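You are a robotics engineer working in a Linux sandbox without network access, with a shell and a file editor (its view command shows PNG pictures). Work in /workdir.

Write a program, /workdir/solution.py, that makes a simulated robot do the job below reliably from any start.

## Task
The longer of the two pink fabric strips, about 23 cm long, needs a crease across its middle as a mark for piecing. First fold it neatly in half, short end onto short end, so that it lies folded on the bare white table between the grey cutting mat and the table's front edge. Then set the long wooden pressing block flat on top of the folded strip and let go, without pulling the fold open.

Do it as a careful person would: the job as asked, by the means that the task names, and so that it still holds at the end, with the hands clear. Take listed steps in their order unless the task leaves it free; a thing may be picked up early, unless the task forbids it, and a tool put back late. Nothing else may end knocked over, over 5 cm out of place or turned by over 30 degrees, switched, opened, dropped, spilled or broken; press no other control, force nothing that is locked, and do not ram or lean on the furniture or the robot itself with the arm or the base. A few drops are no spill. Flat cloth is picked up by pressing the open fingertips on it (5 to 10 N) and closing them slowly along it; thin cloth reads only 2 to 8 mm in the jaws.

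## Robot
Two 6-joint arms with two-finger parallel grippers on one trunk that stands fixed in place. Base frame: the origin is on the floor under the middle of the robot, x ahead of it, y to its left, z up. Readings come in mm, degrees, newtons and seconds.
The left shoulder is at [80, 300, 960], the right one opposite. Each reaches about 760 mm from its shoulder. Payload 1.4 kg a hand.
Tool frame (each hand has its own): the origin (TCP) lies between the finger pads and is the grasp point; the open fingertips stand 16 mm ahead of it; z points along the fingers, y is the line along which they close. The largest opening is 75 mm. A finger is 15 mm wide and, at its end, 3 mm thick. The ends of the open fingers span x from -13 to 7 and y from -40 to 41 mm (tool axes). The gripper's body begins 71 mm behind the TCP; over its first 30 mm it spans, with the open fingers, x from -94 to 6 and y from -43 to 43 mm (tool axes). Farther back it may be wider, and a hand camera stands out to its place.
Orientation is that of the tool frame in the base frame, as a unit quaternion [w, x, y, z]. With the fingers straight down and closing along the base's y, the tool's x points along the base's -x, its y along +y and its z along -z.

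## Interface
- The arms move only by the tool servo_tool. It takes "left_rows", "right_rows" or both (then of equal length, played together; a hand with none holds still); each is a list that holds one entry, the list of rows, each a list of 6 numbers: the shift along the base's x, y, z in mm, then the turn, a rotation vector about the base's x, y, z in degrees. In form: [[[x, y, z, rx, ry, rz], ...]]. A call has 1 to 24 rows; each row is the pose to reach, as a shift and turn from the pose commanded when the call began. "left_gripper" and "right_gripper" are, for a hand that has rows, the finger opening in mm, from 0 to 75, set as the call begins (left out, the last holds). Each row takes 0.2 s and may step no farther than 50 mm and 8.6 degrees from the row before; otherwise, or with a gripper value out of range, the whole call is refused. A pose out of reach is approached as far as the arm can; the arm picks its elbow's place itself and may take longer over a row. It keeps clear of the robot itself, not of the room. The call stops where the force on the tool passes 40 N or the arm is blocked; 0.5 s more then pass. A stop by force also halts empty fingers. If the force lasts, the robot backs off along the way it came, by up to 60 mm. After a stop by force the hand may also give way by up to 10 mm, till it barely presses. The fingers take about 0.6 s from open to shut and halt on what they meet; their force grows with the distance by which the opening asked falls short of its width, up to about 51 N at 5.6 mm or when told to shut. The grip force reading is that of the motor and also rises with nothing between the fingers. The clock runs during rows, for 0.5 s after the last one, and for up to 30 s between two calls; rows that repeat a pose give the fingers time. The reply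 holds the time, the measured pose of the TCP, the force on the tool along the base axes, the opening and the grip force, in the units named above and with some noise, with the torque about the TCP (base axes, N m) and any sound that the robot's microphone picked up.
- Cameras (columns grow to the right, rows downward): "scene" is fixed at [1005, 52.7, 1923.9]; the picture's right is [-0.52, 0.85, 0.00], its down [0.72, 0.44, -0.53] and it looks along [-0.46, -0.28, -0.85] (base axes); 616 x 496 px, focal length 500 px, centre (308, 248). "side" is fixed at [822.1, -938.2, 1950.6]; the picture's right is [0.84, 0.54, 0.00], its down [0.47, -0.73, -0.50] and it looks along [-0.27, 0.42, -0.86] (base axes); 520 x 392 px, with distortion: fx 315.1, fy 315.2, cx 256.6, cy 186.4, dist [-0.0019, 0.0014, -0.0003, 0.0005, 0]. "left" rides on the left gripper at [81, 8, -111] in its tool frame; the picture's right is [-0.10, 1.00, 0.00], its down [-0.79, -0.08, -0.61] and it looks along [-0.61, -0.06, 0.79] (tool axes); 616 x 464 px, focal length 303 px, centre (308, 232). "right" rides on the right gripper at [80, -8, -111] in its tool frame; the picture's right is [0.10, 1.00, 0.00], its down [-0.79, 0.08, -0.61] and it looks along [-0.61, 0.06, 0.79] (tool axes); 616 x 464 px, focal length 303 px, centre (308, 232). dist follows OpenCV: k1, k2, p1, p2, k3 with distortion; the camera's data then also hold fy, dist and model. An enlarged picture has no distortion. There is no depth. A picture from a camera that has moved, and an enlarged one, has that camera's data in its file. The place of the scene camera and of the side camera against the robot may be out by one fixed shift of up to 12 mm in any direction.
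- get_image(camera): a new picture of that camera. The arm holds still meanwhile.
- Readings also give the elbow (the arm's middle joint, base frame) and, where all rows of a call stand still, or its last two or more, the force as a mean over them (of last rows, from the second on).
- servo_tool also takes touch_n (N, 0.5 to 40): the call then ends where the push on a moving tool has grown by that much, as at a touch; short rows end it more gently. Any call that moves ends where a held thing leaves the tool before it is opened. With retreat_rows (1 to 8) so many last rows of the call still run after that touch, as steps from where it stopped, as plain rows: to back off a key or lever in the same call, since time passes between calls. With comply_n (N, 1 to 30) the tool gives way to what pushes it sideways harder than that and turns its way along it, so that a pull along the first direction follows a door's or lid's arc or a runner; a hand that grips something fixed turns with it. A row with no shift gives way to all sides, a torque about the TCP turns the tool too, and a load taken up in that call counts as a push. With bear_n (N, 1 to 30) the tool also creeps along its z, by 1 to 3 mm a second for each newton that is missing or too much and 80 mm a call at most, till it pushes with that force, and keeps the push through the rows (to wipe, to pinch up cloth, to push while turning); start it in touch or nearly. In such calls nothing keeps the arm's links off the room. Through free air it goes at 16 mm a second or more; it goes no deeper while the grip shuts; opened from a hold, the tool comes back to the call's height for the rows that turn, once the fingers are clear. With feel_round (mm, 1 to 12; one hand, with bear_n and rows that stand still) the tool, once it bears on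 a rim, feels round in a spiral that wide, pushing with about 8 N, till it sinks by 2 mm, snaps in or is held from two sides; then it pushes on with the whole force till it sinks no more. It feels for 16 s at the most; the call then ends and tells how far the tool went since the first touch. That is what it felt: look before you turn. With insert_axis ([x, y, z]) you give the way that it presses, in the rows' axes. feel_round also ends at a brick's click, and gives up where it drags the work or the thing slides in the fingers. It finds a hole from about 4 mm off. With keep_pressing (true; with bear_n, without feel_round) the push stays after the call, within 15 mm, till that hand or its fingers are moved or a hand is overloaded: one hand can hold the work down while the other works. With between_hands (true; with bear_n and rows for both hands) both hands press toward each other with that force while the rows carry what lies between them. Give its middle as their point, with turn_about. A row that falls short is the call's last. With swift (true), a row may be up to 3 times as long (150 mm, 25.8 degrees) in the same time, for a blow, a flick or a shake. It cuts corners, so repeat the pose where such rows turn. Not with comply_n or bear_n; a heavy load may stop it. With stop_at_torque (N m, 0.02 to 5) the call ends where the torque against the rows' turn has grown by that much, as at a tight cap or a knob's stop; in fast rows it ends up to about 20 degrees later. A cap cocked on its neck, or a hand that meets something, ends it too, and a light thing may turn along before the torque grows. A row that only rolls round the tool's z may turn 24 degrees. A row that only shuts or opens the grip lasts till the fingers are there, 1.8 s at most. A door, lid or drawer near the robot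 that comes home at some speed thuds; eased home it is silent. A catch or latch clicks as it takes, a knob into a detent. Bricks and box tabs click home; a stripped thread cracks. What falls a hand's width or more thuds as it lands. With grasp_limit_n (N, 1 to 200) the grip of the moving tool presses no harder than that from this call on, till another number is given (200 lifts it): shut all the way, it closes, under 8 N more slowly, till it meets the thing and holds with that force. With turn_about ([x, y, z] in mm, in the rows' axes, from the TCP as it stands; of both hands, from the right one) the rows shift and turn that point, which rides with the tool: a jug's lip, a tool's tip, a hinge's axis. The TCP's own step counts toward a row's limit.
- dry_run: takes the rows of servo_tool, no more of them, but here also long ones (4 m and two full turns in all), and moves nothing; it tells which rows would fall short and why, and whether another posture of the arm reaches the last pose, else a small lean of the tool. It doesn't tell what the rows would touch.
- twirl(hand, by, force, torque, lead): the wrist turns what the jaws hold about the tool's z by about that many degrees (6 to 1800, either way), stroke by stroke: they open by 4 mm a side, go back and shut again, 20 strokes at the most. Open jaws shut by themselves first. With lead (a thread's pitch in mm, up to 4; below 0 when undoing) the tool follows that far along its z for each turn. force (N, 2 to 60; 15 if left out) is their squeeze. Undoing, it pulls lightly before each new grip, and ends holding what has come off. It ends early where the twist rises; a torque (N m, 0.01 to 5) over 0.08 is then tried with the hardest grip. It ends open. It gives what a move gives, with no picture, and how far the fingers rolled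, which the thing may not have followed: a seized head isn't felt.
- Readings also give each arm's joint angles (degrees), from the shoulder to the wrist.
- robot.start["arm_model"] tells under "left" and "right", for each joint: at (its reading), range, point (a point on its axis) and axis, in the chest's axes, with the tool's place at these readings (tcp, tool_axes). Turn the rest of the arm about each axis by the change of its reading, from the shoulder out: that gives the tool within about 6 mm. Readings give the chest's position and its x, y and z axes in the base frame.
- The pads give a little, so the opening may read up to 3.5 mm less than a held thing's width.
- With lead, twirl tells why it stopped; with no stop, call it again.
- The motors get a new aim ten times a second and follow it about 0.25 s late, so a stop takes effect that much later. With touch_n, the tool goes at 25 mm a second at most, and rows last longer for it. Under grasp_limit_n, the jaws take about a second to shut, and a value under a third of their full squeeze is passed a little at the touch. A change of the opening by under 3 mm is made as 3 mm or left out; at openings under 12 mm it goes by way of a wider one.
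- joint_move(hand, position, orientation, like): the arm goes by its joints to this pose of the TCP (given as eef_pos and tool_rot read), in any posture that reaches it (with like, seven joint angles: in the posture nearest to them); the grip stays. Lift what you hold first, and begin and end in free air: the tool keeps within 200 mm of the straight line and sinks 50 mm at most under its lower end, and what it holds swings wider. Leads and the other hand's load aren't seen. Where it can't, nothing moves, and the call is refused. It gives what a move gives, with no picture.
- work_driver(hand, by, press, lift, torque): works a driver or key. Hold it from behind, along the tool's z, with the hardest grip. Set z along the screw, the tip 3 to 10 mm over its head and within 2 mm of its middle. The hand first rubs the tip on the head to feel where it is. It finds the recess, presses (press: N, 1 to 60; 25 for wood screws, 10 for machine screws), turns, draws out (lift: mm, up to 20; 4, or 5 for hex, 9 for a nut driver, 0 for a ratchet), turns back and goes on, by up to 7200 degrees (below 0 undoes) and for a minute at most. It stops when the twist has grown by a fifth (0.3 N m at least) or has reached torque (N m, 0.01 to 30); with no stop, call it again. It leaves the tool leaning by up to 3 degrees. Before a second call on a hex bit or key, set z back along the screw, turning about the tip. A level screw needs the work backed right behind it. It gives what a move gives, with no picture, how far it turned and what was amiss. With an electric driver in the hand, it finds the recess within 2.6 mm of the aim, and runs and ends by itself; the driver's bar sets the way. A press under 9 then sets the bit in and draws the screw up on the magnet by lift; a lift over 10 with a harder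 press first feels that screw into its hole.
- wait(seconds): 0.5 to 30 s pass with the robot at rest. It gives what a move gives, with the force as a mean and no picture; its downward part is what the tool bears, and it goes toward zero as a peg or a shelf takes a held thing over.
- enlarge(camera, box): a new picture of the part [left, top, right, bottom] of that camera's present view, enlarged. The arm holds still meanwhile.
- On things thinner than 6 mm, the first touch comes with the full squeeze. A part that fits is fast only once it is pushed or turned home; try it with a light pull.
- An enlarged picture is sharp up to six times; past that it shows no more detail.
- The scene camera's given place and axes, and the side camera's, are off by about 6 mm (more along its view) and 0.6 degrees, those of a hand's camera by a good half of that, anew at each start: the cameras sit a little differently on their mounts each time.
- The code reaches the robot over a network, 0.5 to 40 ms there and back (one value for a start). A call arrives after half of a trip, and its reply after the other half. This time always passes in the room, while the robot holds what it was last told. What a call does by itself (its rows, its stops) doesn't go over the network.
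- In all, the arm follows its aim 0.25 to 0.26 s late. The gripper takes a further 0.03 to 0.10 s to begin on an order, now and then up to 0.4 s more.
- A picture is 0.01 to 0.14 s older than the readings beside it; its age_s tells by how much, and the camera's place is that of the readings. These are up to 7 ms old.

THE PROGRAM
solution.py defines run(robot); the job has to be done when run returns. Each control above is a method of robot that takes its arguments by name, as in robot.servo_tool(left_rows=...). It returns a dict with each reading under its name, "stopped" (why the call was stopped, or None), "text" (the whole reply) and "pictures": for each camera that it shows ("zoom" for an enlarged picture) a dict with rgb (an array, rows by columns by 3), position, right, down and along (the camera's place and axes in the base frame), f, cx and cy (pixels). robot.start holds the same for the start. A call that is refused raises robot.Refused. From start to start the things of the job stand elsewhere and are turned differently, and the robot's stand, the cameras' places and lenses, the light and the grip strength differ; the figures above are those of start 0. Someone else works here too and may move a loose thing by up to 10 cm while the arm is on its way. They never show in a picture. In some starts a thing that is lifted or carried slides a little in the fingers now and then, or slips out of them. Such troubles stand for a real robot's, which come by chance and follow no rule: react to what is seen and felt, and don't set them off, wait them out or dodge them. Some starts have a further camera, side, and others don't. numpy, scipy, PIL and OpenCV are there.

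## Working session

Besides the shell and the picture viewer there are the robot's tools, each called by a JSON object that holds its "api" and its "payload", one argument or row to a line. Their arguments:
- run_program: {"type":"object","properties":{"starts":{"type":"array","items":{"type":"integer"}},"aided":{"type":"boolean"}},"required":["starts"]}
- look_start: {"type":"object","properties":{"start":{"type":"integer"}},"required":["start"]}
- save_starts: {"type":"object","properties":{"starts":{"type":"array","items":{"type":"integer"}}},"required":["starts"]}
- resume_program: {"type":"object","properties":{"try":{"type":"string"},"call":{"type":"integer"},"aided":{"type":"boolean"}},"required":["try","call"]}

Start 0 reads:
time: 0.0
left_eef_pos: [305.4, 300.2, 1033.2]
left_tool_rot: [0.001, 0.0, 1.0, -0.004]
left_wrist_force: [-0.3, 0.3, 0.3]
left_moment: [-0.02, 0.0, 0.01]
left_width: 74.9
left_finger_force: 0.0
left_joint angles: [-0.3, 4.8, 0.0, 87.4, 87.7, 89.5, -0.3]
left_elbow: [102.1, 299.9, 1223.0]
right_eef_pos: [237.5, -462.1, 1034.6]
right_tool_rot: [0.002, 0.002, 1.0, -0.002]
right_wrist_force: [0.0, 0.2, 0.1]
right_moment: [0.0, 0.01, -0.01]
right_width: 74.9
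right_finger_force: 0.1
right_joint angles: [-36.2, 1.4, 0.0, 90.7, 87.6, 90.0, -36.0]
right_elbow: [81.0, -315.1, 1223.9]
chest position: [-0.0, -0.1, 960.1]
chest axes: [[1.0, 0.0, 0.0], [0.0, 1.0, 0.0], [0.0, 0.0, 1.0]]
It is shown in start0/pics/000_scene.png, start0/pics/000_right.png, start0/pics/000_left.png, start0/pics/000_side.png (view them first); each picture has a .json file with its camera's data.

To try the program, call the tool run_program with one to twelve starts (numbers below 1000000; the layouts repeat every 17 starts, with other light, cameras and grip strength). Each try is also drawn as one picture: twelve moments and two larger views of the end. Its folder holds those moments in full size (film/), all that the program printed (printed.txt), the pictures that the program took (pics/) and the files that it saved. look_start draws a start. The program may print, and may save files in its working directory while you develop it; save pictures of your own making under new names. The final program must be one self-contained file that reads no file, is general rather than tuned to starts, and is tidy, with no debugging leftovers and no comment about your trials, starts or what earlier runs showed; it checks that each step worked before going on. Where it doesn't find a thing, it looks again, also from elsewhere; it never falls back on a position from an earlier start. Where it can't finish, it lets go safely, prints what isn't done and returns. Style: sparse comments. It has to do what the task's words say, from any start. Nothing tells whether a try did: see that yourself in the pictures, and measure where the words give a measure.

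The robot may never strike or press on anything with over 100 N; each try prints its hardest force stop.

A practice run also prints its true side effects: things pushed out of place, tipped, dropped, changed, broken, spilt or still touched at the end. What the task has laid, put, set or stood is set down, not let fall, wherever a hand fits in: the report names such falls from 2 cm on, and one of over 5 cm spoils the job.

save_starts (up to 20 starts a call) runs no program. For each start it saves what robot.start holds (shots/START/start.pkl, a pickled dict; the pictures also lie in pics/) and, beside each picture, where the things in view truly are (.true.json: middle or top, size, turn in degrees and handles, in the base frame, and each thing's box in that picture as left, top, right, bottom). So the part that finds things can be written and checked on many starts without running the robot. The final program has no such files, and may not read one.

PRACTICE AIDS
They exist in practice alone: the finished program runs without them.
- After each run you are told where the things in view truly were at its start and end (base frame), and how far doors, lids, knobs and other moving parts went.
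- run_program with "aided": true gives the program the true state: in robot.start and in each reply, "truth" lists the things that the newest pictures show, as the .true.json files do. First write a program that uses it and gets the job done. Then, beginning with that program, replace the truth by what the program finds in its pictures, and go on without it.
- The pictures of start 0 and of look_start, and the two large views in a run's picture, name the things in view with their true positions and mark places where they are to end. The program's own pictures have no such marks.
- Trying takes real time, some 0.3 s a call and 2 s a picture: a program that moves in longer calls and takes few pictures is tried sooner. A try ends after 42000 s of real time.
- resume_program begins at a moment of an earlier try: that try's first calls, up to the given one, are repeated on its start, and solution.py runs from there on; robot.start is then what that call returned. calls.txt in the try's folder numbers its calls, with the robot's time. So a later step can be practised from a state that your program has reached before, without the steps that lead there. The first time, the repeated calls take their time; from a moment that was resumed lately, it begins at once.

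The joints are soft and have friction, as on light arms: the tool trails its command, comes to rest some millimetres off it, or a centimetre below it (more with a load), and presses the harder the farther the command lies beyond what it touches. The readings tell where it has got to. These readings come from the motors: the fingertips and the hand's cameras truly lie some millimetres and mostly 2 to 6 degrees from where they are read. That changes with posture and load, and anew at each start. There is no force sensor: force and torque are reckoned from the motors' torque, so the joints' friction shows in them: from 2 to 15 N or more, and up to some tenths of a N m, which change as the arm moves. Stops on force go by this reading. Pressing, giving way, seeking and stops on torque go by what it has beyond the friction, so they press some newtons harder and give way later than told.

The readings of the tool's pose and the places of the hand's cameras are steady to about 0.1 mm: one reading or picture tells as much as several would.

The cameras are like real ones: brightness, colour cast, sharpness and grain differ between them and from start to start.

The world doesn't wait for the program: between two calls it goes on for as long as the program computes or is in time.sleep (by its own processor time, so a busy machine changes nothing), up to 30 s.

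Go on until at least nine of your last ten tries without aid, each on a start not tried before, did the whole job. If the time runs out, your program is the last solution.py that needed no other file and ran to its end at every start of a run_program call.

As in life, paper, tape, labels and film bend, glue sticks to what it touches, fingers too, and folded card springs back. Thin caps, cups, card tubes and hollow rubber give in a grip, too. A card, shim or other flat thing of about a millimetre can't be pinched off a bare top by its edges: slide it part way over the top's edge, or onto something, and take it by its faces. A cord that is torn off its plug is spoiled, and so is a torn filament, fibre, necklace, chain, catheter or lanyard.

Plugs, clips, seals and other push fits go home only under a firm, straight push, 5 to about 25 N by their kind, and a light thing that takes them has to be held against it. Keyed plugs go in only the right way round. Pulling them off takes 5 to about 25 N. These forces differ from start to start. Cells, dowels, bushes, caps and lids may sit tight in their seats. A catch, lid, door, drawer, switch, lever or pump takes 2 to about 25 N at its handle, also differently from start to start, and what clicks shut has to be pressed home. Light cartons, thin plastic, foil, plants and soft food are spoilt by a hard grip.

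```bash
cd /workdir; ls -laR . | head -50; cat start0/pics/*.json; nproc; free -g; python3 -V
```

```text
.:
total 16
drwxr-xr-x  4 agent agent 4096 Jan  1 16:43 .
drwxr-xr-x 22 root  root  4096 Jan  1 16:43 ..
drwxr-xr-x  2 agent agent 4096 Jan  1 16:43 pics
drwxr-xr-x  3 agent agent 4096 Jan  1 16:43 start0

./pics:
total 8
drwxr-xr-x 2 agent agent 4096 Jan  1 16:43 .
drwxr-xr-x 4 agent agent 4096 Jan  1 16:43 ..

./start0:
total 12
drwxr-xr-x 3 agent agent 4096 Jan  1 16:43 .
drwxr-xr-x 4 agent agent 4096 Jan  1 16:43 ..
drwxr-xr-x 2 agent agent 4096 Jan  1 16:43 pics

./start0/pics:
total 1624
drwxr-xr-x 2 agent agent   4096 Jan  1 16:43 .
drwxr-xr-x 3 agent agent   4096 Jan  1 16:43 ..
-rw-r--r-- 1 agent agent    198 Jan  1  1970 000_left.json
-rw-r--r-- 1 agent agent 416722 Jan  1  1970 000_left.png
-rw-r--r-- 1 agent agent    197 Jan  1  1970 000_right.json
-rw-r--r-- 1 agent agent 359334 Jan  1  1970 000_right.png
-rw-r--r-- 1 agent agent    196 Jan  1  1970 000_scene.json
-rw-r--r-- 1 agent agent 517806 Jan  1  1970 000_scene.png
-rw-r--r-- 1 agent agent    275 Jan  1  1970 000_side.json
-rw-r--r-- 1 agent agent 336046 Jan  1  1970 000_side.png
{"position": [224.7, 308.8, 1143.9], "right": [0.0971, 0.9952, -0.0097], "down": [0.7853, -0.0707, 0.6151], "along": [0.6115, -0.0673, -0.7884], "f": 302.6, "cx": 308.0, "cy": 232.0, "age_s": 0.116}{"position": [156.7, -469.9, 1144.7], "right": [-0.0944, 0.9955, -0.006], "down": [0.7843, 0.0781, 0.6154], "along": [0.6131, 0.0534, -0.7882], "f": 302.6, "cx": 308.0, "cy": 232.0, "age_s": 0.108}{"position": [1005.0, 52.7, 1923.9], "right": [-0.5211, 0.8535, 0.0], "down": [0.7218, 0.4407, -0.5337], "along": [-0.4555, -0.2781, -0.8457], "f": 500.3, "cx": 308.0, "cy": 248.0, "age_s": 0.102}{"position": [822.1, -938.2, 1950.6],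 "right": [0.8415, 0.5403, 0.0], "down": [0.4673, -0.7278, -0.5019], "along": [-0.2712, 0.4224, -0.8649], "f": 315.1, "cx": 256.6, "cy": 186.4, "fy": 315.2, "dist": [-0.0019, 0.0014, -0.0003, 0.0005, 0], "model": "radial", "age_s": 0.103}2
               total        used        free      shared  buff/cache   available
Mem:               3           0           3           0           0           3
Swap:              0           0           0
Python 3.13.15
```

View /workdir/start0/pics/000_scene.png

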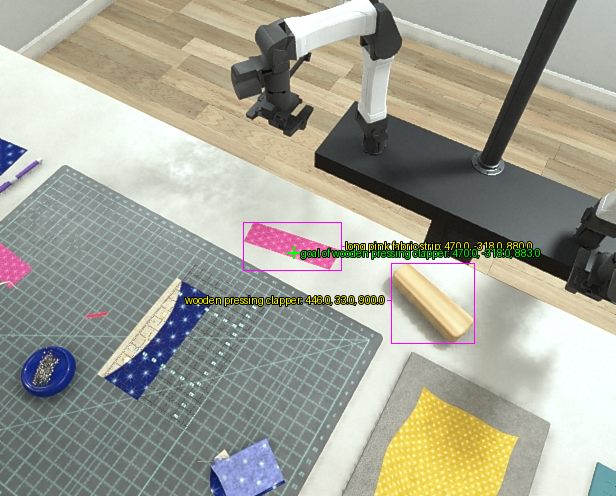

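View /workdir/start0/pics/000_side.png

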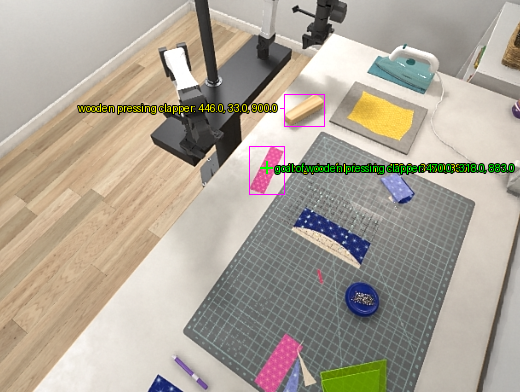

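View /workdir/start0/pics/000_left.png

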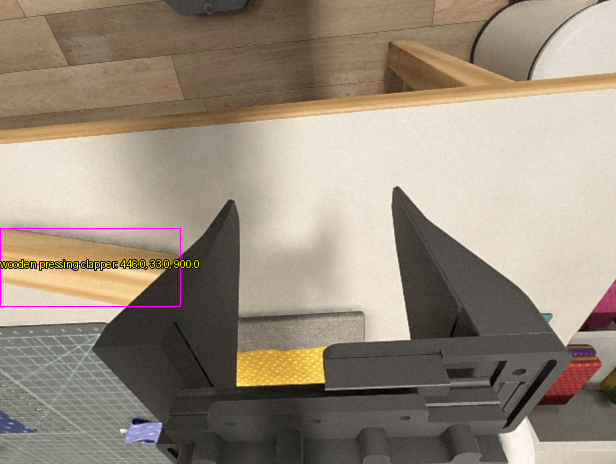

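View /workdir/start0/pics/000_right.png

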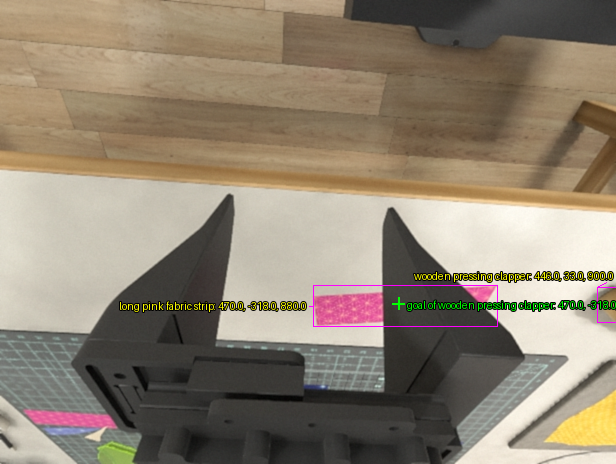

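{"api": "save_starts", "payload": {
  "starts": [0,1,2,3,4,5,6,7,8,9,10,11,12,13,14,15,16,17,18,19]
}}

```text
shots/0: start.pkl, pics/000_scene.true.json, pics/000_right.true.json, pics/000_left.true.json, pics/000_side.true.json
shots/1: start.pkl, pics/000_scene.true.json, pics/000_right.true.json, pics/000_left.true.json, pics/000_side.true.json
shots/2: start.pkl, pics/000_scene.true.json, pics/000_right.true.json, pics/000_left.true.json, pics/000_side.true.json
shots/3: start.pkl, pics/000_scene.true.json, pics/000_right.true.json, pics/000_left.true.json, pics/000_side.true.json
shots/4: start.pkl, pics/000_scene.true.json, pics/000_right.true.json, pics/000_left.true.json, pics/000_side.true.json
shots/5: start.pkl, pics/000_scene.true.json, pics/000_right.true.json, pics/000_left.true.json, pics/000_side.true.json
shots/6: start.pkl, pics/000_scene.true.json, pics/000_right.true.json, pics/000_left.true.json, pics/000_side.true.json
shots/7: start.pkl, pics/000_scene.true.json, pics/000_right.true.json, pics/000_left.true.json, pics/000_side.true.json
shots/8: start.pkl, pics/000_scene.true.json, pics/000_right.true.json, pics/000_left.true.json, pics/000_side.true.json
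shots/9: start.pkl, pics/000_scene.true.json, pics/000_right.true.json, pics/000_left.true.json, pics/000_side.true.json
shots/10: start.pkl, pics/000_scene.true.json, pics/000_right.true.json, pics/000_left.true.json, pics/000_side.true.json
shots/11: start.pkl, pics/000_scene.true.json, pics/000_right.true.json, pics/000_left.true.json, pics/000_side.true.json
shots/12: start.pkl, pics/000_scene.true.json, pics/000_right.true.json, pics/000_left.true.json, pics/000_side.true.json
shots/13: start.pkl, pics/000_scene.true.json, pics/000_right.true.json, pics/000_left.true.json, pics/000_side.true.json
shots/14: start.pkl, pics/000_scene.true.json, pics/000_right.true.json, pics/000_left.true.json, pics/000_side.true.json
shots/15: start.pkl, pics/000_scene.true.json, pics/000_right.true.json, pics/000_left.true.json, pics/000_side.true.json
shots/16: start.pkl, pics/000_scene.true.json, pics/000_right.true.json, pics/000_left.true.json, pics/000_side.true.json
shots/17: start.pkl, pics/000_scene.true.json, pics/000_right.true.json, pics/000_left.true.json, pics/000_side.true.json
shots/18: start.pkl, pics/000_scene.true.json, pics/000_right.true.json, pics/000_left.true.json, pics/000_side.true.json
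shots/19: start.pkl, pics/000_scene.true.json, pics/000_right.true.json, pics/000_left.true.json, pics/000_side.true.json
```

```bash
cd /workdir; ls -R shots/0; cat shots/0/pics/000_scene.true.json; echo; python3 -c "
import pickle
s=pickle.load(open('shots/0/start.pkl','rb'))
for k,v in s.items():
    if k=='pictures':
        for c,p in v.items(): print(c,{a:(b.shape if a=='rgb' else b) for a,b in p.items()})
    else: print(k,v)
"
```

```text
shots/0:
pics
start.pkl

shots/0/pics:
000_left.json
000_left.png
000_left.true.json
000_right.json
000_right.png
000_right.true.json
000_scene.json
000_scene.png
000_scene.true.json
000_side.json
000_side.png
000_side.true.json
{"time_s": 0.0, "things": [{"name": "long pink fabric strip", "centre": [470.0, -318.0, 880.0], "corners": [[520.0, -425.0, 880.0], [482.0, -204.0, 880.0], [420.0, -207.0, 880.0], [458.0, -436.0, 880.0]], "top_z": 880.0, "own_corners": [[458.0, -436.0, 880.0], [520.0, -425.0, 880.0], [482.0, -204.0, 880.0], [420.0, -207.0, 880.0]], "lies_open": 1.0, "box": [243, 222, 341, 270]}, {"name": "cutting table front strip", "top": [425.0, -500.0, 880.0], "size": [1100.0, 230.0], "yaw": -90.0}, {"name": "wooden pressing clapper", "centre": [446.0, 33.0, 900.0], "size": [200.0, 67.0, 40.0], "yaw": 71.0, "tilt": 0, "foot_top_z": [880.0, 920.0], "box": [391, 263, 474, 343]}]}
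stopped None
text time: 0.0
left_eef_pos: [305.4, 300.2, 1033.2]
left_tool_rot: [0.001, 0.0, 1.0, -0.004]
left_wrist_force: [-0.3, 0.3, 0.3]
left_moment: [-0.02, 0.0, 0.01]
left_width: 74.9
left_finger_force: 0.0
left_joint angles: [-0.3, 4.8, 0.0, 87.4, 87.7, 89.5, -0.3]
left_elbow: [102.1, 299.9, 1223.0]
right_eef_pos: [237.5, -462.1, 1034.6]
right_tool_rot: [0.002, 0.002, 1.0, -0.002]
right_wrist_force: [0.0, 0.2, 0.1]
right_moment: [0.0, 0.01, -0.01]
right_width: 74.9
right_finger_force: 0.1
right_joint angles: [-36.2, 1.4, 0.0, 90.7, 87.6, 90.0, -36.0]
right_elbow: [81.0, -315.1, 1223.9]
chest position: [-0.0, -0.1, 960.1]
chest axes: [[1.0, 0.0, 0.0], [0.0, 1.0, 0.0], [0.0, 0.0, 1.0]]
time 0.0
left_eef_pos [305.4, 300.2, 1033.2]
left_tool_rot [0.001, 0.0, 1.0, -0.004]
left_wrist_force [-0.3, 0.3, 0.3]
left_moment [-0.02, 0.0, 0.01]
left_width 74.9
left_finger_force 0.0
left_joint angles [-0.3, 4.8, 0.0, 87.4, 87.7, 89.5, -0.3]
left_elbow [102.1, 299.9, 1223.0]
right_eef_pos [237.5, -462.1, 1034.6]
right_tool_rot [0.002, 0.002, 1.0, -0.002]
right_wrist_force [0.0, 0.2, 0.1]
right_moment [0.0, 0.01, -0.01]
right_width 74.9
right_finger_force 0.1
right_joint angles [-36.2, 1.4, 0.0, 90.7, 87.6, 90.0, -36.0]
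right_elbow [81.0, -315.1, 1223.9]
chest position [-0.0, -0.1, 960.1]
chest axes [[1.0, 0.0, 0.0], [0.0, 1.0, 0.0], [0.0, 0.0, 1.0]]
scene {'position': array([1005. ,   52.7, 1923.9]), 'right': array([-0.5211,  0.8535,  0.    ]), 'down': array([ 0.7218,  0.4407, -0.5337]), 'along': array([-0.4555, -0.2781, -0.8457]), 'f': 500.3, 'cx': 308.0, 'cy': 248.0, 'age_s': 0.102, 'rgb': (496, 616, 3)}
right {'position': array([ 156.7, -469.9, 1144.7]), 'right': array([-0.0944,  0.9955, -0.006 ]), 'down': array([0.7843, 0.0781, 0.6154]), 'along': array([ 0.6131,  0.0534, -0.7882]), 'f': 302.6, 'cx': 308.0, 'cy': 232.0, 'age_s': 0.108, 'rgb': (464, 616, 3)}
left {'position': array([ 224.7,  308.8, 1143.9]), 'right': array([ 0.0971,  0.9952, -0.0097]), 'down': array([ 0.7853, -0.0707,  0.6151]), 'along': array([ 0.6115, -0.0673, -0.7884]), 'f': 302.6, 'cx': 308.0, 'cy': 232.0, 'age_s': 0.116, 'rgb': (464, 616, 3)}
side {'position': array([ 822.1, -938.2, 1950.6]), 'right': array([0.8415, 0.5403, 0.    ]), 'down': array([ 0.4673, -0.7278, -0.5019]), 'along': array([-0.2712,  0.4224, -0.8649]), 'f': 315.1, 'cx': 256.6, 'cy': 186.4, 'fy': 315.2, 'dist': array([-0.0019,  0.0014, -0.0003,  0.0005,  0.    ]), 'model': 'radial', 'age_s': 0.103, 'rgb': (392, 520, 3)}
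arm_model {'left': {'at': [-0.31, 4.79, 0.0, 87.42, 87.67, 89.54, -0.33], 'range': [[-148.0, 173.0], [-88.0, 118.0], [0.0, 0.0], [2.0, 175.0], [-88.0, 88.0], [2.0, 178.0], [-118.0, 118.0]], 'point': [[60.0, 300.0, -40.9], [80.0, 300.1, 0.0], [80.0, 300.1, 0.0], [102.0, 300.2, 263.1], [349.2, 301.6, 313.6], [388.8, 301.8, 239.7], [349.4, 301.3, 204.3]], 'axis': [[0.0, 0.0, -1.0], [-0.0055, 1.0, 0.0], [0.0, 0.0, 0.0], [-0.0055, 1.0, 0.0], [-0.0055, 1.0, 0.0], [1.0, 0.0055, 0.0022], [-0.0022, 0.008, 1.0]], 'slides': [False, False, False, False, False, False, False], 'tcp': [305.7, 300.3, 73.2], 'tool_axes': [[-1.0, 0.0002, -0.0023], [0.0003, 1.0, -0.008], [0.0022, -0.008, -1.0]]}, 'right': {'at': [-36.21, 1.35, 0.0, 90.75, 87.59, 90.03, -36.0], 'range': [[-148.0, 173.0], [-88.0, 118.0], [0.0, 0.0], [2.0, 175.0], [-88.0, 88.0], [2.0, 178.0], [-118.0, 118.0]], 'point': [[60.0, -300.0, -40.9], [76.2, -311.8, 0.0], [76.2, -311.8, 0.0], [81.2, -315.5, 263.9], [280.5, -461.4, 314.9], [312.7, -485.0, 241.1], [281.0, -461.8, 205.6]], 'axis': [[0.0, 0.0, 1.0], [0.5907, 0.8069, 0.0], [0.0, 0.0, 0.0], [0.5907, 0.8069, 0.0], [0.5907, 0.8069, 0.0], [-0.8069, 0.5907, -0.0055], [0.0042, -0.0037, -1.0]], 'slides': [False, False, False, False, False, False, False], 'tcp': [237.5, -462.1, 74.4], 'tool_axes': [[-1.0, 0.0036, -0.0042], [0.0036, 1.0, -0.0037], [0.0042, -0.0037, -1.0]]}}
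```

```bash
cd /workdir; python3 -c "
import pickle,json
for i in range(20):
    s=pickle.load(open(f'shots/{i}/start.pkl','rb'))
    print(i,s['left_eef_pos'],s['right_eef_pos'],s['chest position'] if 'chest position' in s else None,list(s['pictures']), s['pictures']['scene']['position'])
    t=json.load(open(f'shots/{i}/pics/000_scene.true.json'))
    for o in (t if isinstance(t,list) else t.get('things',t)): print('    ',o)
"
```

```text
0 [305.4, 300.2, 1033.2] [237.5, -462.1, 1034.6] [-0.0, -0.1, 960.1] ['scene', 'right', 'left', 'side'] [1005.    52.7 1923.9]
     {'name': 'long pink fabric strip', 'centre': [470.0, -318.0, 880.0], 'corners': [[520.0, -425.0, 880.0], [482.0, -204.0, 880.0], [420.0, -207.0, 880.0], [458.0, -436.0, 880.0]], 'top_z': 880.0, 'own_corners': [[458.0, -436.0, 880.0], [520.0, -425.0, 880.0], [482.0, -204.0, 880.0], [420.0, -207.0, 880.0]], 'lies_open': 1.0, 'box': [243, 222, 341, 270]}
     {'name': 'cutting table front strip', 'top': [425.0, -500.0, 880.0], 'size': [1100.0, 230.0], 'yaw': -90.0}
     {'name': 'wooden pressing clapper', 'centre': [446.0, 33.0, 900.0], 'size': [200.0, 67.0, 40.0], 'yaw': 71.0, 'tilt': 0, 'foot_top_z': [880.0, 920.0], 'box': [391, 263, 474, 343]}
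1 [308.9, 302.8, 1032.5] [237.0, -462.2, 1034.4] [-0.1, -0.1, 960.0] ['scene', 'right', 'left', 'side'] [1181.9 -939.9 1666.5]
     {'name': 'long pink fabric strip', 'centre': [470.0, -318.0, 880.0], 'corners': [[520.0, -425.0, 880.0], [482.0, -204.0, 880.0], [420.0, -207.0, 880.0], [458.0, -436.0, 880.0]], 'top_z': 880.0, 'own_corners': [[458.0, -436.0, 880.0], [520.0, -425.0, 880.0], [482.0, -204.0, 880.0], [420.0, -207.0, 880.0]], 'lies_open': 1.0, 'box': [344, 229, 431, 285]}
     {'name': 'cutting table front strip', 'top': [425.0, -500.0, 880.0], 'size': [1100.0, 230.0], 'yaw': -90.0}
     {'name': 'wooden pressing clapper', 'centre': [414.0, -69.0, 900.0], 'size': [200.0, 67.0, 40.0], 'yaw': 110.0, 'tilt': 0, 'foot_top_z': [880.0, 920.0], 'box': [428, 179, 485, 231]}
2 [305.8, 302.3, 1033.0] [235.3, -460.5, 1034.0] [0.1, 0.0, 960.1] ['scene', 'right', 'left', 'side'] [  837.1 -1164.1  1749.8]
     {'name': 'long pink fabric strip', 'centre': [470.0, -318.0, 880.0], 'corners': [[520.0, -425.0, 880.0], [482.0, -204.0, 880.0], [420.0, -207.0, 880.0], [458.0, -436.0, 880.0]], 'top_z': 880.0, 'own_corners': [[458.0, -436.0, 880.0], [520.0, -425.0, 880.0], [482.0, -204.0, 880.0], [420.0, -207.0, 880.0]], 'lies_open': 1.0, 'box': [290, 179, 328, 233]}
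     {'name': 'cutting table front strip', 'top': [425.0, -500.0, 880.0], 'size': [1100.0, 230.0], 'yaw': -90.0}
     {'name': 'wooden pressing clapper', 'centre': [396.0, -117.0, 900.0], 'size': [200.0, 67.0, 40.0], 'yaw': -15.0, 'tilt': 0, 'foot_top_z': [880.0, 920.0], 'box': [289, 139, 343, 177]}
3 [306.5, 299.8, 1033.2] [235.4, -462.3, 1034.2] [0.1, 0.1, 960.0] ['scene', 'right', 'left', 'side'] [1026.   127.8 1862.4]
     {'name': 'long pink fabric strip', 'centre': [470.0, -318.0, 880.0], 'corners': [[520.0, -425.0, 880.0], [482.0, -204.0, 880.0], [420.0, -207.0, 880.0], [458.0, -436.0, 880.0]], 'top_z': 880.0, 'own_corners': [[458.0, -436.0, 880.0], [520.0, -425.0, 880.0], [482.0, -204.0, 880.0], [420.0, -207.0, 880.0]], 'lies_open': 1.0, 'box': [251, 228, 362, 291]}
     {'name': 'cutting table front strip', 'top': [425.0, -500.0, 880.0], 'size': [1100.0, 230.0], 'yaw': -90.0}
     {'name': 'wooden pressing clapper', 'centre': [422.0, -86.0, 900.0], 'size': [200.0, 67.0, 40.0], 'yaw': -86.0, 'tilt': 0, 'foot_top_z': [880.0, 920.0], 'box': [362, 259, 464, 333]}
4 [305.9, 299.8, 1033.1] [236.7, -463.9, 1034.8] [0.1, 0.0, 960.2] ['scene', 'right', 'left', 'side'] [   98.5 -1253.3  2211.9]
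     {'name': 'long pink fabric strip', 'centre': [470.0, -318.0, 880.0], 'corners': [[520.0, -425.0, 880.0], [482.0, -204.0, 880.0], [420.0, -207.0, 880.0], [458.0, -436.0, 880.0]], 'top_z': 880.0, 'own_corners': [[458.0, -436.0, 880.0], [520.0, -425.0, 880.0], [482.0, -204.0, 880.0], [420.0, -207.0, 880.0]], 'lies_open': 1.0, 'box': [271, 189, 328, 253]}
     {'name': 'cutting table front strip', 'top': [425.0, -500.0, 880.0], 'size': [1100.0, 230.0], 'yaw': -90.0}
     {'name': 'wooden pressing clapper', 'centre': [492.0, -92.0, 900.0], 'size': [200.0, 67.0, 40.0], 'yaw': -103.0, 'tilt': 0, 'foot_top_z': [880.0, 920.0], 'box': [257, 128, 286, 188]}
5 [306.5, 301.3, 1033.0] [237.0, -463.8, 1034.4] [-0.0, -0.0, 959.9] ['scene', 'right', 'left', 'side'] [1195.5 -885.9 1700.4]
     {'name': 'long pink fabric strip', 'centre': [470.0, -318.0, 880.0], 'corners': [[520.0, -425.0, 880.0], [482.0, -204.0, 880.0], [420.0, -207.0, 880.0], [458.0, -436.0, 880.0]], 'top_z': 880.0, 'own_corners': [[458.0, -436.0, 880.0], [520.0, -425.0, 880.0], [482.0, -204.0, 880.0], [420.0, -207.0, 880.0]], 'lies_open': 1.0, 'box': [344, 234, 433, 288]}
     {'name': 'cutting table front strip', 'top': [425.0, -500.0, 880.0], 'size': [1100.0, 230.0], 'yaw': -90.0}
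     {'name': 'wooden pressing clapper', 'centre': [500.0, -15.0, 900.0], 'size': [200.0, 67.0, 40.0], 'yaw': 92.0, 'tilt': 0, 'foot_top_z': [880.0, 920.0], 'box': [464, 201, 540, 247]}
6 [306.0, 299.8, 1033.3] [236.5, -463.5, 1034.9] [-0.0, -0.3, 960.0] ['scene', 'right', 'left', 'side'] [ 672.1  517.9 1704.3]
     {'name': 'long pink fabric strip', 'centre': [470.0, -318.0, 880.0], 'corners': [[520.0, -425.0, 880.0], [482.0, -204.0, 880.0], [420.0, -207.0, 880.0], [458.0, -436.0, 880.0]], 'top_z': 880.0, 'own_corners': [[458.0, -436.0, 880.0], [520.0, -425.0, 880.0], [482.0, -204.0, 880.0], [420.0, -207.0, 880.0]], 'lies_open': 1.0, 'box': [199, 226, 292, 316]}
     {'name': 'cutting table front strip', 'top': [425.0, -500.0, 880.0], 'size': [1100.0, 230.0], 'yaw': -90.0}
     {'name': 'wooden pressing clapper', 'centre': [435.0, -34.0, 900.0], 'size': [200.0, 67.0, 40.0], 'yaw': -99.0, 'tilt': 0, 'foot_top_z': [880.0, 920.0], 'box': [290, 319, 358, 447]}
7 [306.0, 302.4, 1033.4] [237.4, -461.1, 1034.1] [0.1, -0.0, 960.1] ['scene', 'right', 'left', 'side'] [ 752.8  187.  1979.2]
     {'name': 'long pink fabric strip', 'centre': [470.0, -318.0, 880.0], 'corners': [[520.0, -425.0, 880.0], [482.0, -204.0, 880.0], [420.0, -207.0, 880.0], [458.0, -436.0, 880.0]], 'top_z': 880.0, 'own_corners': [[458.0, -436.0, 880.0], [520.0, -425.0, 880.0], [482.0, -204.0, 880.0], [420.0, -207.0, 880.0]], 'lies_open': 1.0, 'box': [217, 239, 329, 338]}
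     {'name': 'cutting table front strip', 'top': [425.0, -500.0, 880.0], 'size': [1100.0, 230.0], 'yaw': -90.0}
     {'name': 'wooden pressing clapper', 'centre': [467.0, -68.0, 900.0], 'size': [200.0, 67.0, 40.0], 'yaw': -92.0, 'tilt': 0, 'foot_top_z': [880.0, 920.0], 'box': [309, 333, 403, 450]}
8 [305.3, 298.4, 1031.8] [236.2, -463.2, 1034.4] [-0.0, -0.1, 959.8] ['scene', 'right', 'left', 'side'] [1238.1 -626.8 1824.8]
     {'name': 'long pink fabric strip', 'centre': [470.0, -368.0, 880.0], 'corners': [[520.0, -475.0, 880.0], [482.0, -254.0, 880.0], [420.0, -257.0, 880.0], [458.0, -486.0, 880.0]], 'top_z': 880.0, 'own_corners': [[458.0, -486.0, 880.0], [520.0, -475.0, 880.0], [482.0, -254.0, 880.0], [420.0, -257.0, 880.0]], 'lies_open': 1.0, 'box': [334, 286, 434, 325]}
     {'name': 'cutting table front strip', 'top': [425.0, -550.0, 880.0], 'size': [1100.0, 230.0], 'yaw': -90.0}
     {'name': 'wooden pressing clapper', 'centre': [443.0, -65.0, 900.0], 'size': [200.0, 67.0, 40.0], 'yaw': 87.0, 'tilt': 0, 'foot_top_z': [880.0, 920.0], 'box': [465, 266, 556, 296]}
9 [318.3, 300.3, 1033.2] [234.7, -461.0, 1034.1] [0.0, 0.2, 960.0] ['scene', 'right', 'left', 'side'] [ 860.7 -880.6 1965.1]
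     {'name': 'long pink fabric strip', 'centre': [470.0, -318.0, 880.0], 'corners': [[520.0, -425.0, 880.0], [482.0, -204.0, 880.0], [420.0, -207.0, 880.0], [458.0, -436.0, 880.0]], 'top_z': 880.0, 'own_corners': [[458.0, -436.0, 880.0], [520.0, -425.0, 880.0], [482.0, -204.0, 880.0], [420.0, -207.0, 880.0]], 'lies_open': 1.0, 'box': [309, 205, 362, 269]}
     {'name': 'cutting table front strip', 'top': [425.0, -500.0, 880.0], 'size': [1100.0, 230.0], 'yaw': -90.0}
     {'name': 'wooden pressing clapper', 'centre': [438.0, 1.0, 900.0], 'size': [200.0, 67.0, 40.0], 'yaw': -72.0, 'tilt': 0, 'foot_top_z': [880.0, 920.0], 'box': [371, 140, 405, 193]}
10 [305.8, 299.0, 1032.8] [237.8, -460.9, 1033.8] [-0.0, 0.1, 960.0] ['scene', 'right', 'left', 'side'] [ 472.2  390.  1889.1]
     {'name': 'long pink fabric strip', 'centre': [470.0, -318.0, 880.0], 'corners': [[520.0, -425.0, 880.0], [482.0, -204.0, 880.0], [420.0, -207.0, 880.0], [458.0, -436.0, 880.0]], 'top_z': 880.0, 'own_corners': [[458.0, -436.0, 880.0], [520.0, -425.0, 880.0], [482.0, -204.0, 880.0], [420.0, -207.0, 880.0]], 'lies_open': 1.0, 'box': [271, 223, 324, 318]}
     {'name': 'cutting table front strip', 'top': [425.0, -500.0, 880.0], 'size': [1100.0, 230.0], 'yaw': -90.0}
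     {'name': 'wooden pressing clapper', 'centre': [473.0, -34.0, 900.0], 'size': [200.0, 67.0, 40.0], 'yaw': 83.0, 'tilt': 0, 'foot_top_z': [880.0, 920.0], 'box': [271, 341, 317, 461]}
11 [305.7, 299.0, 1033.4] [235.6, -461.1, 1034.2] [0.0, -0.0, 960.2] ['scene', 'right', 'left', 'side'] [1234.1 -577.6 1801. ]
     {'name': 'long pink fabric strip', 'centre': [470.0, -318.0, 880.0], 'corners': [[520.0, -425.0, 880.0], [482.0, -204.0, 880.0], [420.0, -207.0, 880.0], [458.0, -436.0, 880.0]], 'top_z': 880.0, 'own_corners': [[458.0, -436.0, 880.0], [520.0, -425.0, 880.0], [482.0, -204.0, 880.0], [420.0, -207.0, 880.0]], 'lies_open': 1.0, 'box': [342, 299, 445, 339]}
     {'name': 'cutting table front strip', 'top': [425.0, -500.0, 880.0], 'size': [1100.0, 230.0], 'yaw': -90.0}
     {'name': 'wooden pressing clapper', 'centre': [372.0, -133.0, 900.0], 'size': [200.0, 67.0, 40.0], 'yaw': 99.0, 'tilt': 0, 'foot_top_z': [880.0, 920.0], 'box': [421, 256, 507, 295]}
12 [308.2, 299.1, 1033.2] [236.7, -463.3, 1034.5] [0.1, 0.1, 959.9] ['scene', 'right', 'left', 'side'] [ 1070.6 -1060.8  1604.2]
     {'name': 'long pink fabric strip', 'centre': [470.0, -268.0, 880.0], 'corners': [[520.0, -375.0, 880.0], [482.0, -154.0, 880.0], [420.0, -157.0, 880.0], [458.0, -386.0, 880.0]], 'top_z': 880.0, 'own_corners': [[458.0, -386.0, 880.0], [520.0, -375.0, 880.0], [482.0, -154.0, 880.0], [420.0, -157.0, 880.0]], 'lies_open': 1.0, 'box': [333, 209, 402, 266]}
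     {'name': 'cutting table front strip', 'top': [425.0, -450.0, 880.0], 'size': [1100.0, 230.0], 'yaw': -90.0}
     {'name': 'wooden pressing clapper', 'centre': [400.0, -48.0, 900.0], 'size': [200.0, 67.0, 40.0], 'yaw': -165.0, 'tilt': 0, 'foot_top_z': [880.0, 920.0], 'box': [365, 165, 441, 203]}
13 [305.7, 300.7, 1033.3] [235.3, -459.4, 1034.2] [0.1, -0.0, 960.0] ['scene', 'right', 'left', 'side'] [  663.4 -1224.4  1765.1]
     {'name': 'long pink fabric strip', 'centre': [470.0, -318.0, 880.0], 'corners': [[520.0, -425.0, 880.0], [482.0, -204.0, 880.0], [420.0, -207.0, 880.0], [458.0, -436.0, 880.0]], 'top_z': 880.0, 'own_corners': [[458.0, -436.0, 880.0], [520.0, -425.0, 880.0], [482.0, -204.0, 880.0], [420.0, -207.0, 880.0]], 'lies_open': 1.0, 'box': [305, 172, 329, 224]}
     {'name': 'cutting table front strip', 'top': [425.0, -500.0, 880.0], 'size': [1100.0, 230.0], 'yaw': -90.0}
     {'name': 'wooden pressing clapper', 'centre': [388.0, -99.0, 900.0], 'size': [200.0, 67.0, 40.0], 'yaw': 107.0, 'tilt': 0, 'foot_top_z': [880.0, 920.0], 'box': [299, 124, 318, 169]}
14 [305.4, 300.5, 1033.2] [237.3, -463.5, 1035.0] [0.0, 0.2, 960.2] ['scene', 'right', 'left', 'side'] [1086.9 -474.5 1955.5]
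     {'name': 'long pink fabric strip', 'centre': [470.0, -318.0, 880.0], 'corners': [[520.0, -425.0, 880.0], [482.0, -204.0, 880.0], [420.0, -207.0, 880.0], [458.0, -436.0, 880.0]], 'top_z': 880.0, 'own_corners': [[458.0, -436.0, 880.0], [520.0, -425.0, 880.0], [482.0, -204.0, 880.0], [420.0, -207.0, 880.0]], 'lies_open': 1.0, 'box': [335, 280, 435, 315]}
     {'name': 'cutting table front strip', 'top': [425.0, -500.0, 880.0], 'size': [1100.0, 230.0], 'yaw': -90.0}
     {'name': 'wooden pressing clapper', 'centre': [417.0, -139.0, 900.0], 'size': [200.0, 67.0, 40.0], 'yaw': -112.0, 'tilt': 0, 'foot_top_z': [880.0, 920.0], 'box': [417, 247, 507, 300]}
15 [305.5, 300.8, 1033.1] [236.9, -462.6, 1034.4] [0.2, -0.1, 960.1] ['scene', 'right', 'left', 'side'] [1129.1 -412.5 1931. ]
     {'name': 'long pink fabric strip', 'centre': [470.0, -318.0, 880.0], 'corners': [[520.0, -425.0, 880.0], [482.0, -204.0, 880.0], [420.0, -207.0, 880.0], [458.0, -436.0, 880.0]], 'top_z': 880.0, 'own_corners': [[458.0, -436.0, 880.0], [520.0, -425.0, 880.0], [482.0, -204.0, 880.0], [420.0, -207.0, 880.0]], 'lies_open': 1.0, 'box': [324, 270, 423, 300]}
     {'name': 'cutting table front strip', 'top': [425.0, -500.0, 880.0], 'size': [1100.0, 230.0], 'yaw': -90.0}
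     {'name': 'wooden pressing clapper', 'centre': [450.0, -65.0, 900.0], 'size': [200.0, 67.0, 40.0], 'yaw': -23.0, 'tilt': 0, 'foot_top_z': [880.0, 920.0], 'box': [457, 244, 509, 323]}
16 [306.0, 300.1, 1033.3] [236.7, -462.8, 1034.5] [0.1, 0.1, 960.2] ['scene', 'right', 'left', 'side'] [ 991.3  -24.4 1960.7]
     {'name': 'long pink fabric strip', 'centre': [470.0, -318.0, 880.0], 'corners': [[520.0, -425.0, 880.0], [482.0, -204.0, 880.0], [420.0, -207.0, 880.0], [458.0, -436.0, 880.0]], 'top_z': 880.0, 'own_corners': [[458.0, -436.0, 880.0], [520.0, -425.0, 880.0], [482.0, -204.0, 880.0], [420.0, -207.0, 880.0]], 'lies_open': 1.0, 'box': [262, 216, 368, 272]}
     {'name': 'cutting table front strip', 'top': [425.0, -500.0, 880.0], 'size': [1100.0, 230.0], 'yaw': -90.0}
     {'name': 'wooden pressing clapper', 'centre': [438.0, -96.0, 900.0], 'size': [200.0, 67.0, 40.0], 'yaw': 175.0, 'tilt': 0, 'foot_top_z': [880.0, 920.0], 'box': [376, 235, 447, 319]}
17 [305.8, 300.2, 1033.3] [237.8, -461.7, 1034.7] [-0.1, 0.1, 960.0] ['scene', 'right', 'left', 'side'] [1264.7   90.7 1647.2]
     {'name': 'long pink fabric strip', 'centre': [470.0, -318.0, 880.0], 'corners': [[520.0, -425.0, 880.0], [482.0, -204.0, 880.0], [420.0, -207.0, 880.0], [458.0, -436.0, 880.0]], 'top_z': 880.0, 'own_corners': [[458.0, -436.0, 880.0], [520.0, -425.0, 880.0], [482.0, -204.0, 880.0], [420.0, -207.0, 880.0]], 'lies_open': 1.0, 'box': [235, 257, 324, 285]}
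     {'name': 'cutting table front strip', 'top': [425.0, -500.0, 880.0], 'size': [1100.0, 230.0], 'yaw': -90.0}
     {'name': 'wooden pressing clapper', 'centre': [446.0, 33.0, 900.0], 'size': [200.0, 67.0, 40.0], 'yaw': 71.0, 'tilt': 0, 'foot_top_z': [880.0, 920.0], 'box': [374, 268, 455, 326]}
18 [308.7, 300.0, 1033.0] [237.0, -462.4, 1034.3] [-0.1, -0.0, 960.1] ['scene', 'right', 'left', 'side'] [ 323.8  474.  1806.3]
     {'name': 'long pink fabric strip', 'centre': [470.0, -318.0, 880.0], 'corners': [[520.0, -425.0, 880.0], [482.0, -204.0, 880.0], [420.0, -207.0, 880.0], [458.0, -436.0, 880.0]], 'top_z': 880.0, 'own_corners': [[458.0, -436.0, 880.0], [520.0, -425.0, 880.0], [482.0, -204.0, 880.0], [420.0, -207.0, 880.0]], 'lies_open': 1.0, 'box': [281, 212, 315, 304]}
     {'name': 'cutting table front strip', 'top': [425.0, -500.0, 880.0], 'size': [1100.0, 230.0], 'yaw': -90.0}
     {'name': 'wooden pressing clapper', 'centre': [414.0, -69.0, 900.0], 'size': [200.0, 67.0, 40.0], 'yaw': 110.0, 'tilt': 0, 'foot_top_z': [880.0, 920.0], 'box': [281, 308, 337, 427]}
19 [305.9, 300.1, 1033.3] [234.6, -461.2, 1034.8] [-0.1, -0.0, 959.8] ['scene', 'right', 'left', 'side'] [1065.1 -236.9 1966.6]
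     {'name': 'long pink fabric strip', 'centre': [470.0, -318.0, 880.0], 'corners': [[520.0, -425.0, 880.0], [482.0, -204.0, 880.0], [420.0, -207.0, 880.0], [458.0, -436.0, 880.0]], 'top_z': 880.0, 'own_corners': [[458.0, -436.0, 880.0], [520.0, -425.0, 880.0], [482.0, -204.0, 880.0], [420.0, -207.0, 880.0]], 'lies_open': 1.0, 'box': [305, 262, 408, 299]}
     {'name': 'cutting table front strip', 'top': [425.0, -500.0, 880.0], 'size': [1100.0, 230.0], 'yaw': -90.0}
     {'name': 'wooden pressing clapper', 'centre': [396.0, -117.0, 900.0], 'size': [200.0, 67.0, 40.0], 'yaw': -15.0, 'tilt': 0, 'foot_top_z': [880.0, 920.0], 'box': [418, 236, 479, 315]}
```

```bash
cd /workdir; mkdir -p tmp; python3 -c "
import pickle,cv2,numpy as np
for g in range(0,20,6):
    ims=[]
    for i in range(g,g+6):
        if i<20:
            s=pickle.load(open(f'shots/{i}/start.pkl','rb'))
            im=s['pictures']['scene']['rgb'][:,:,::-1].copy()
            im=cv2.resize(im,(616,496))
            cv2.putText(im,str(i),(10,30),0,1,(0,0,255),2)
        else: im=np.zeros((496,616,3),np.uint8)
        ims.append(im)
    cv2.imwrite(f'tmp/m{g}.png',np.vstack([np.hstack(ims[:3]),np.hstack(ims[3:])]))
"
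```

```text
(no output)
```

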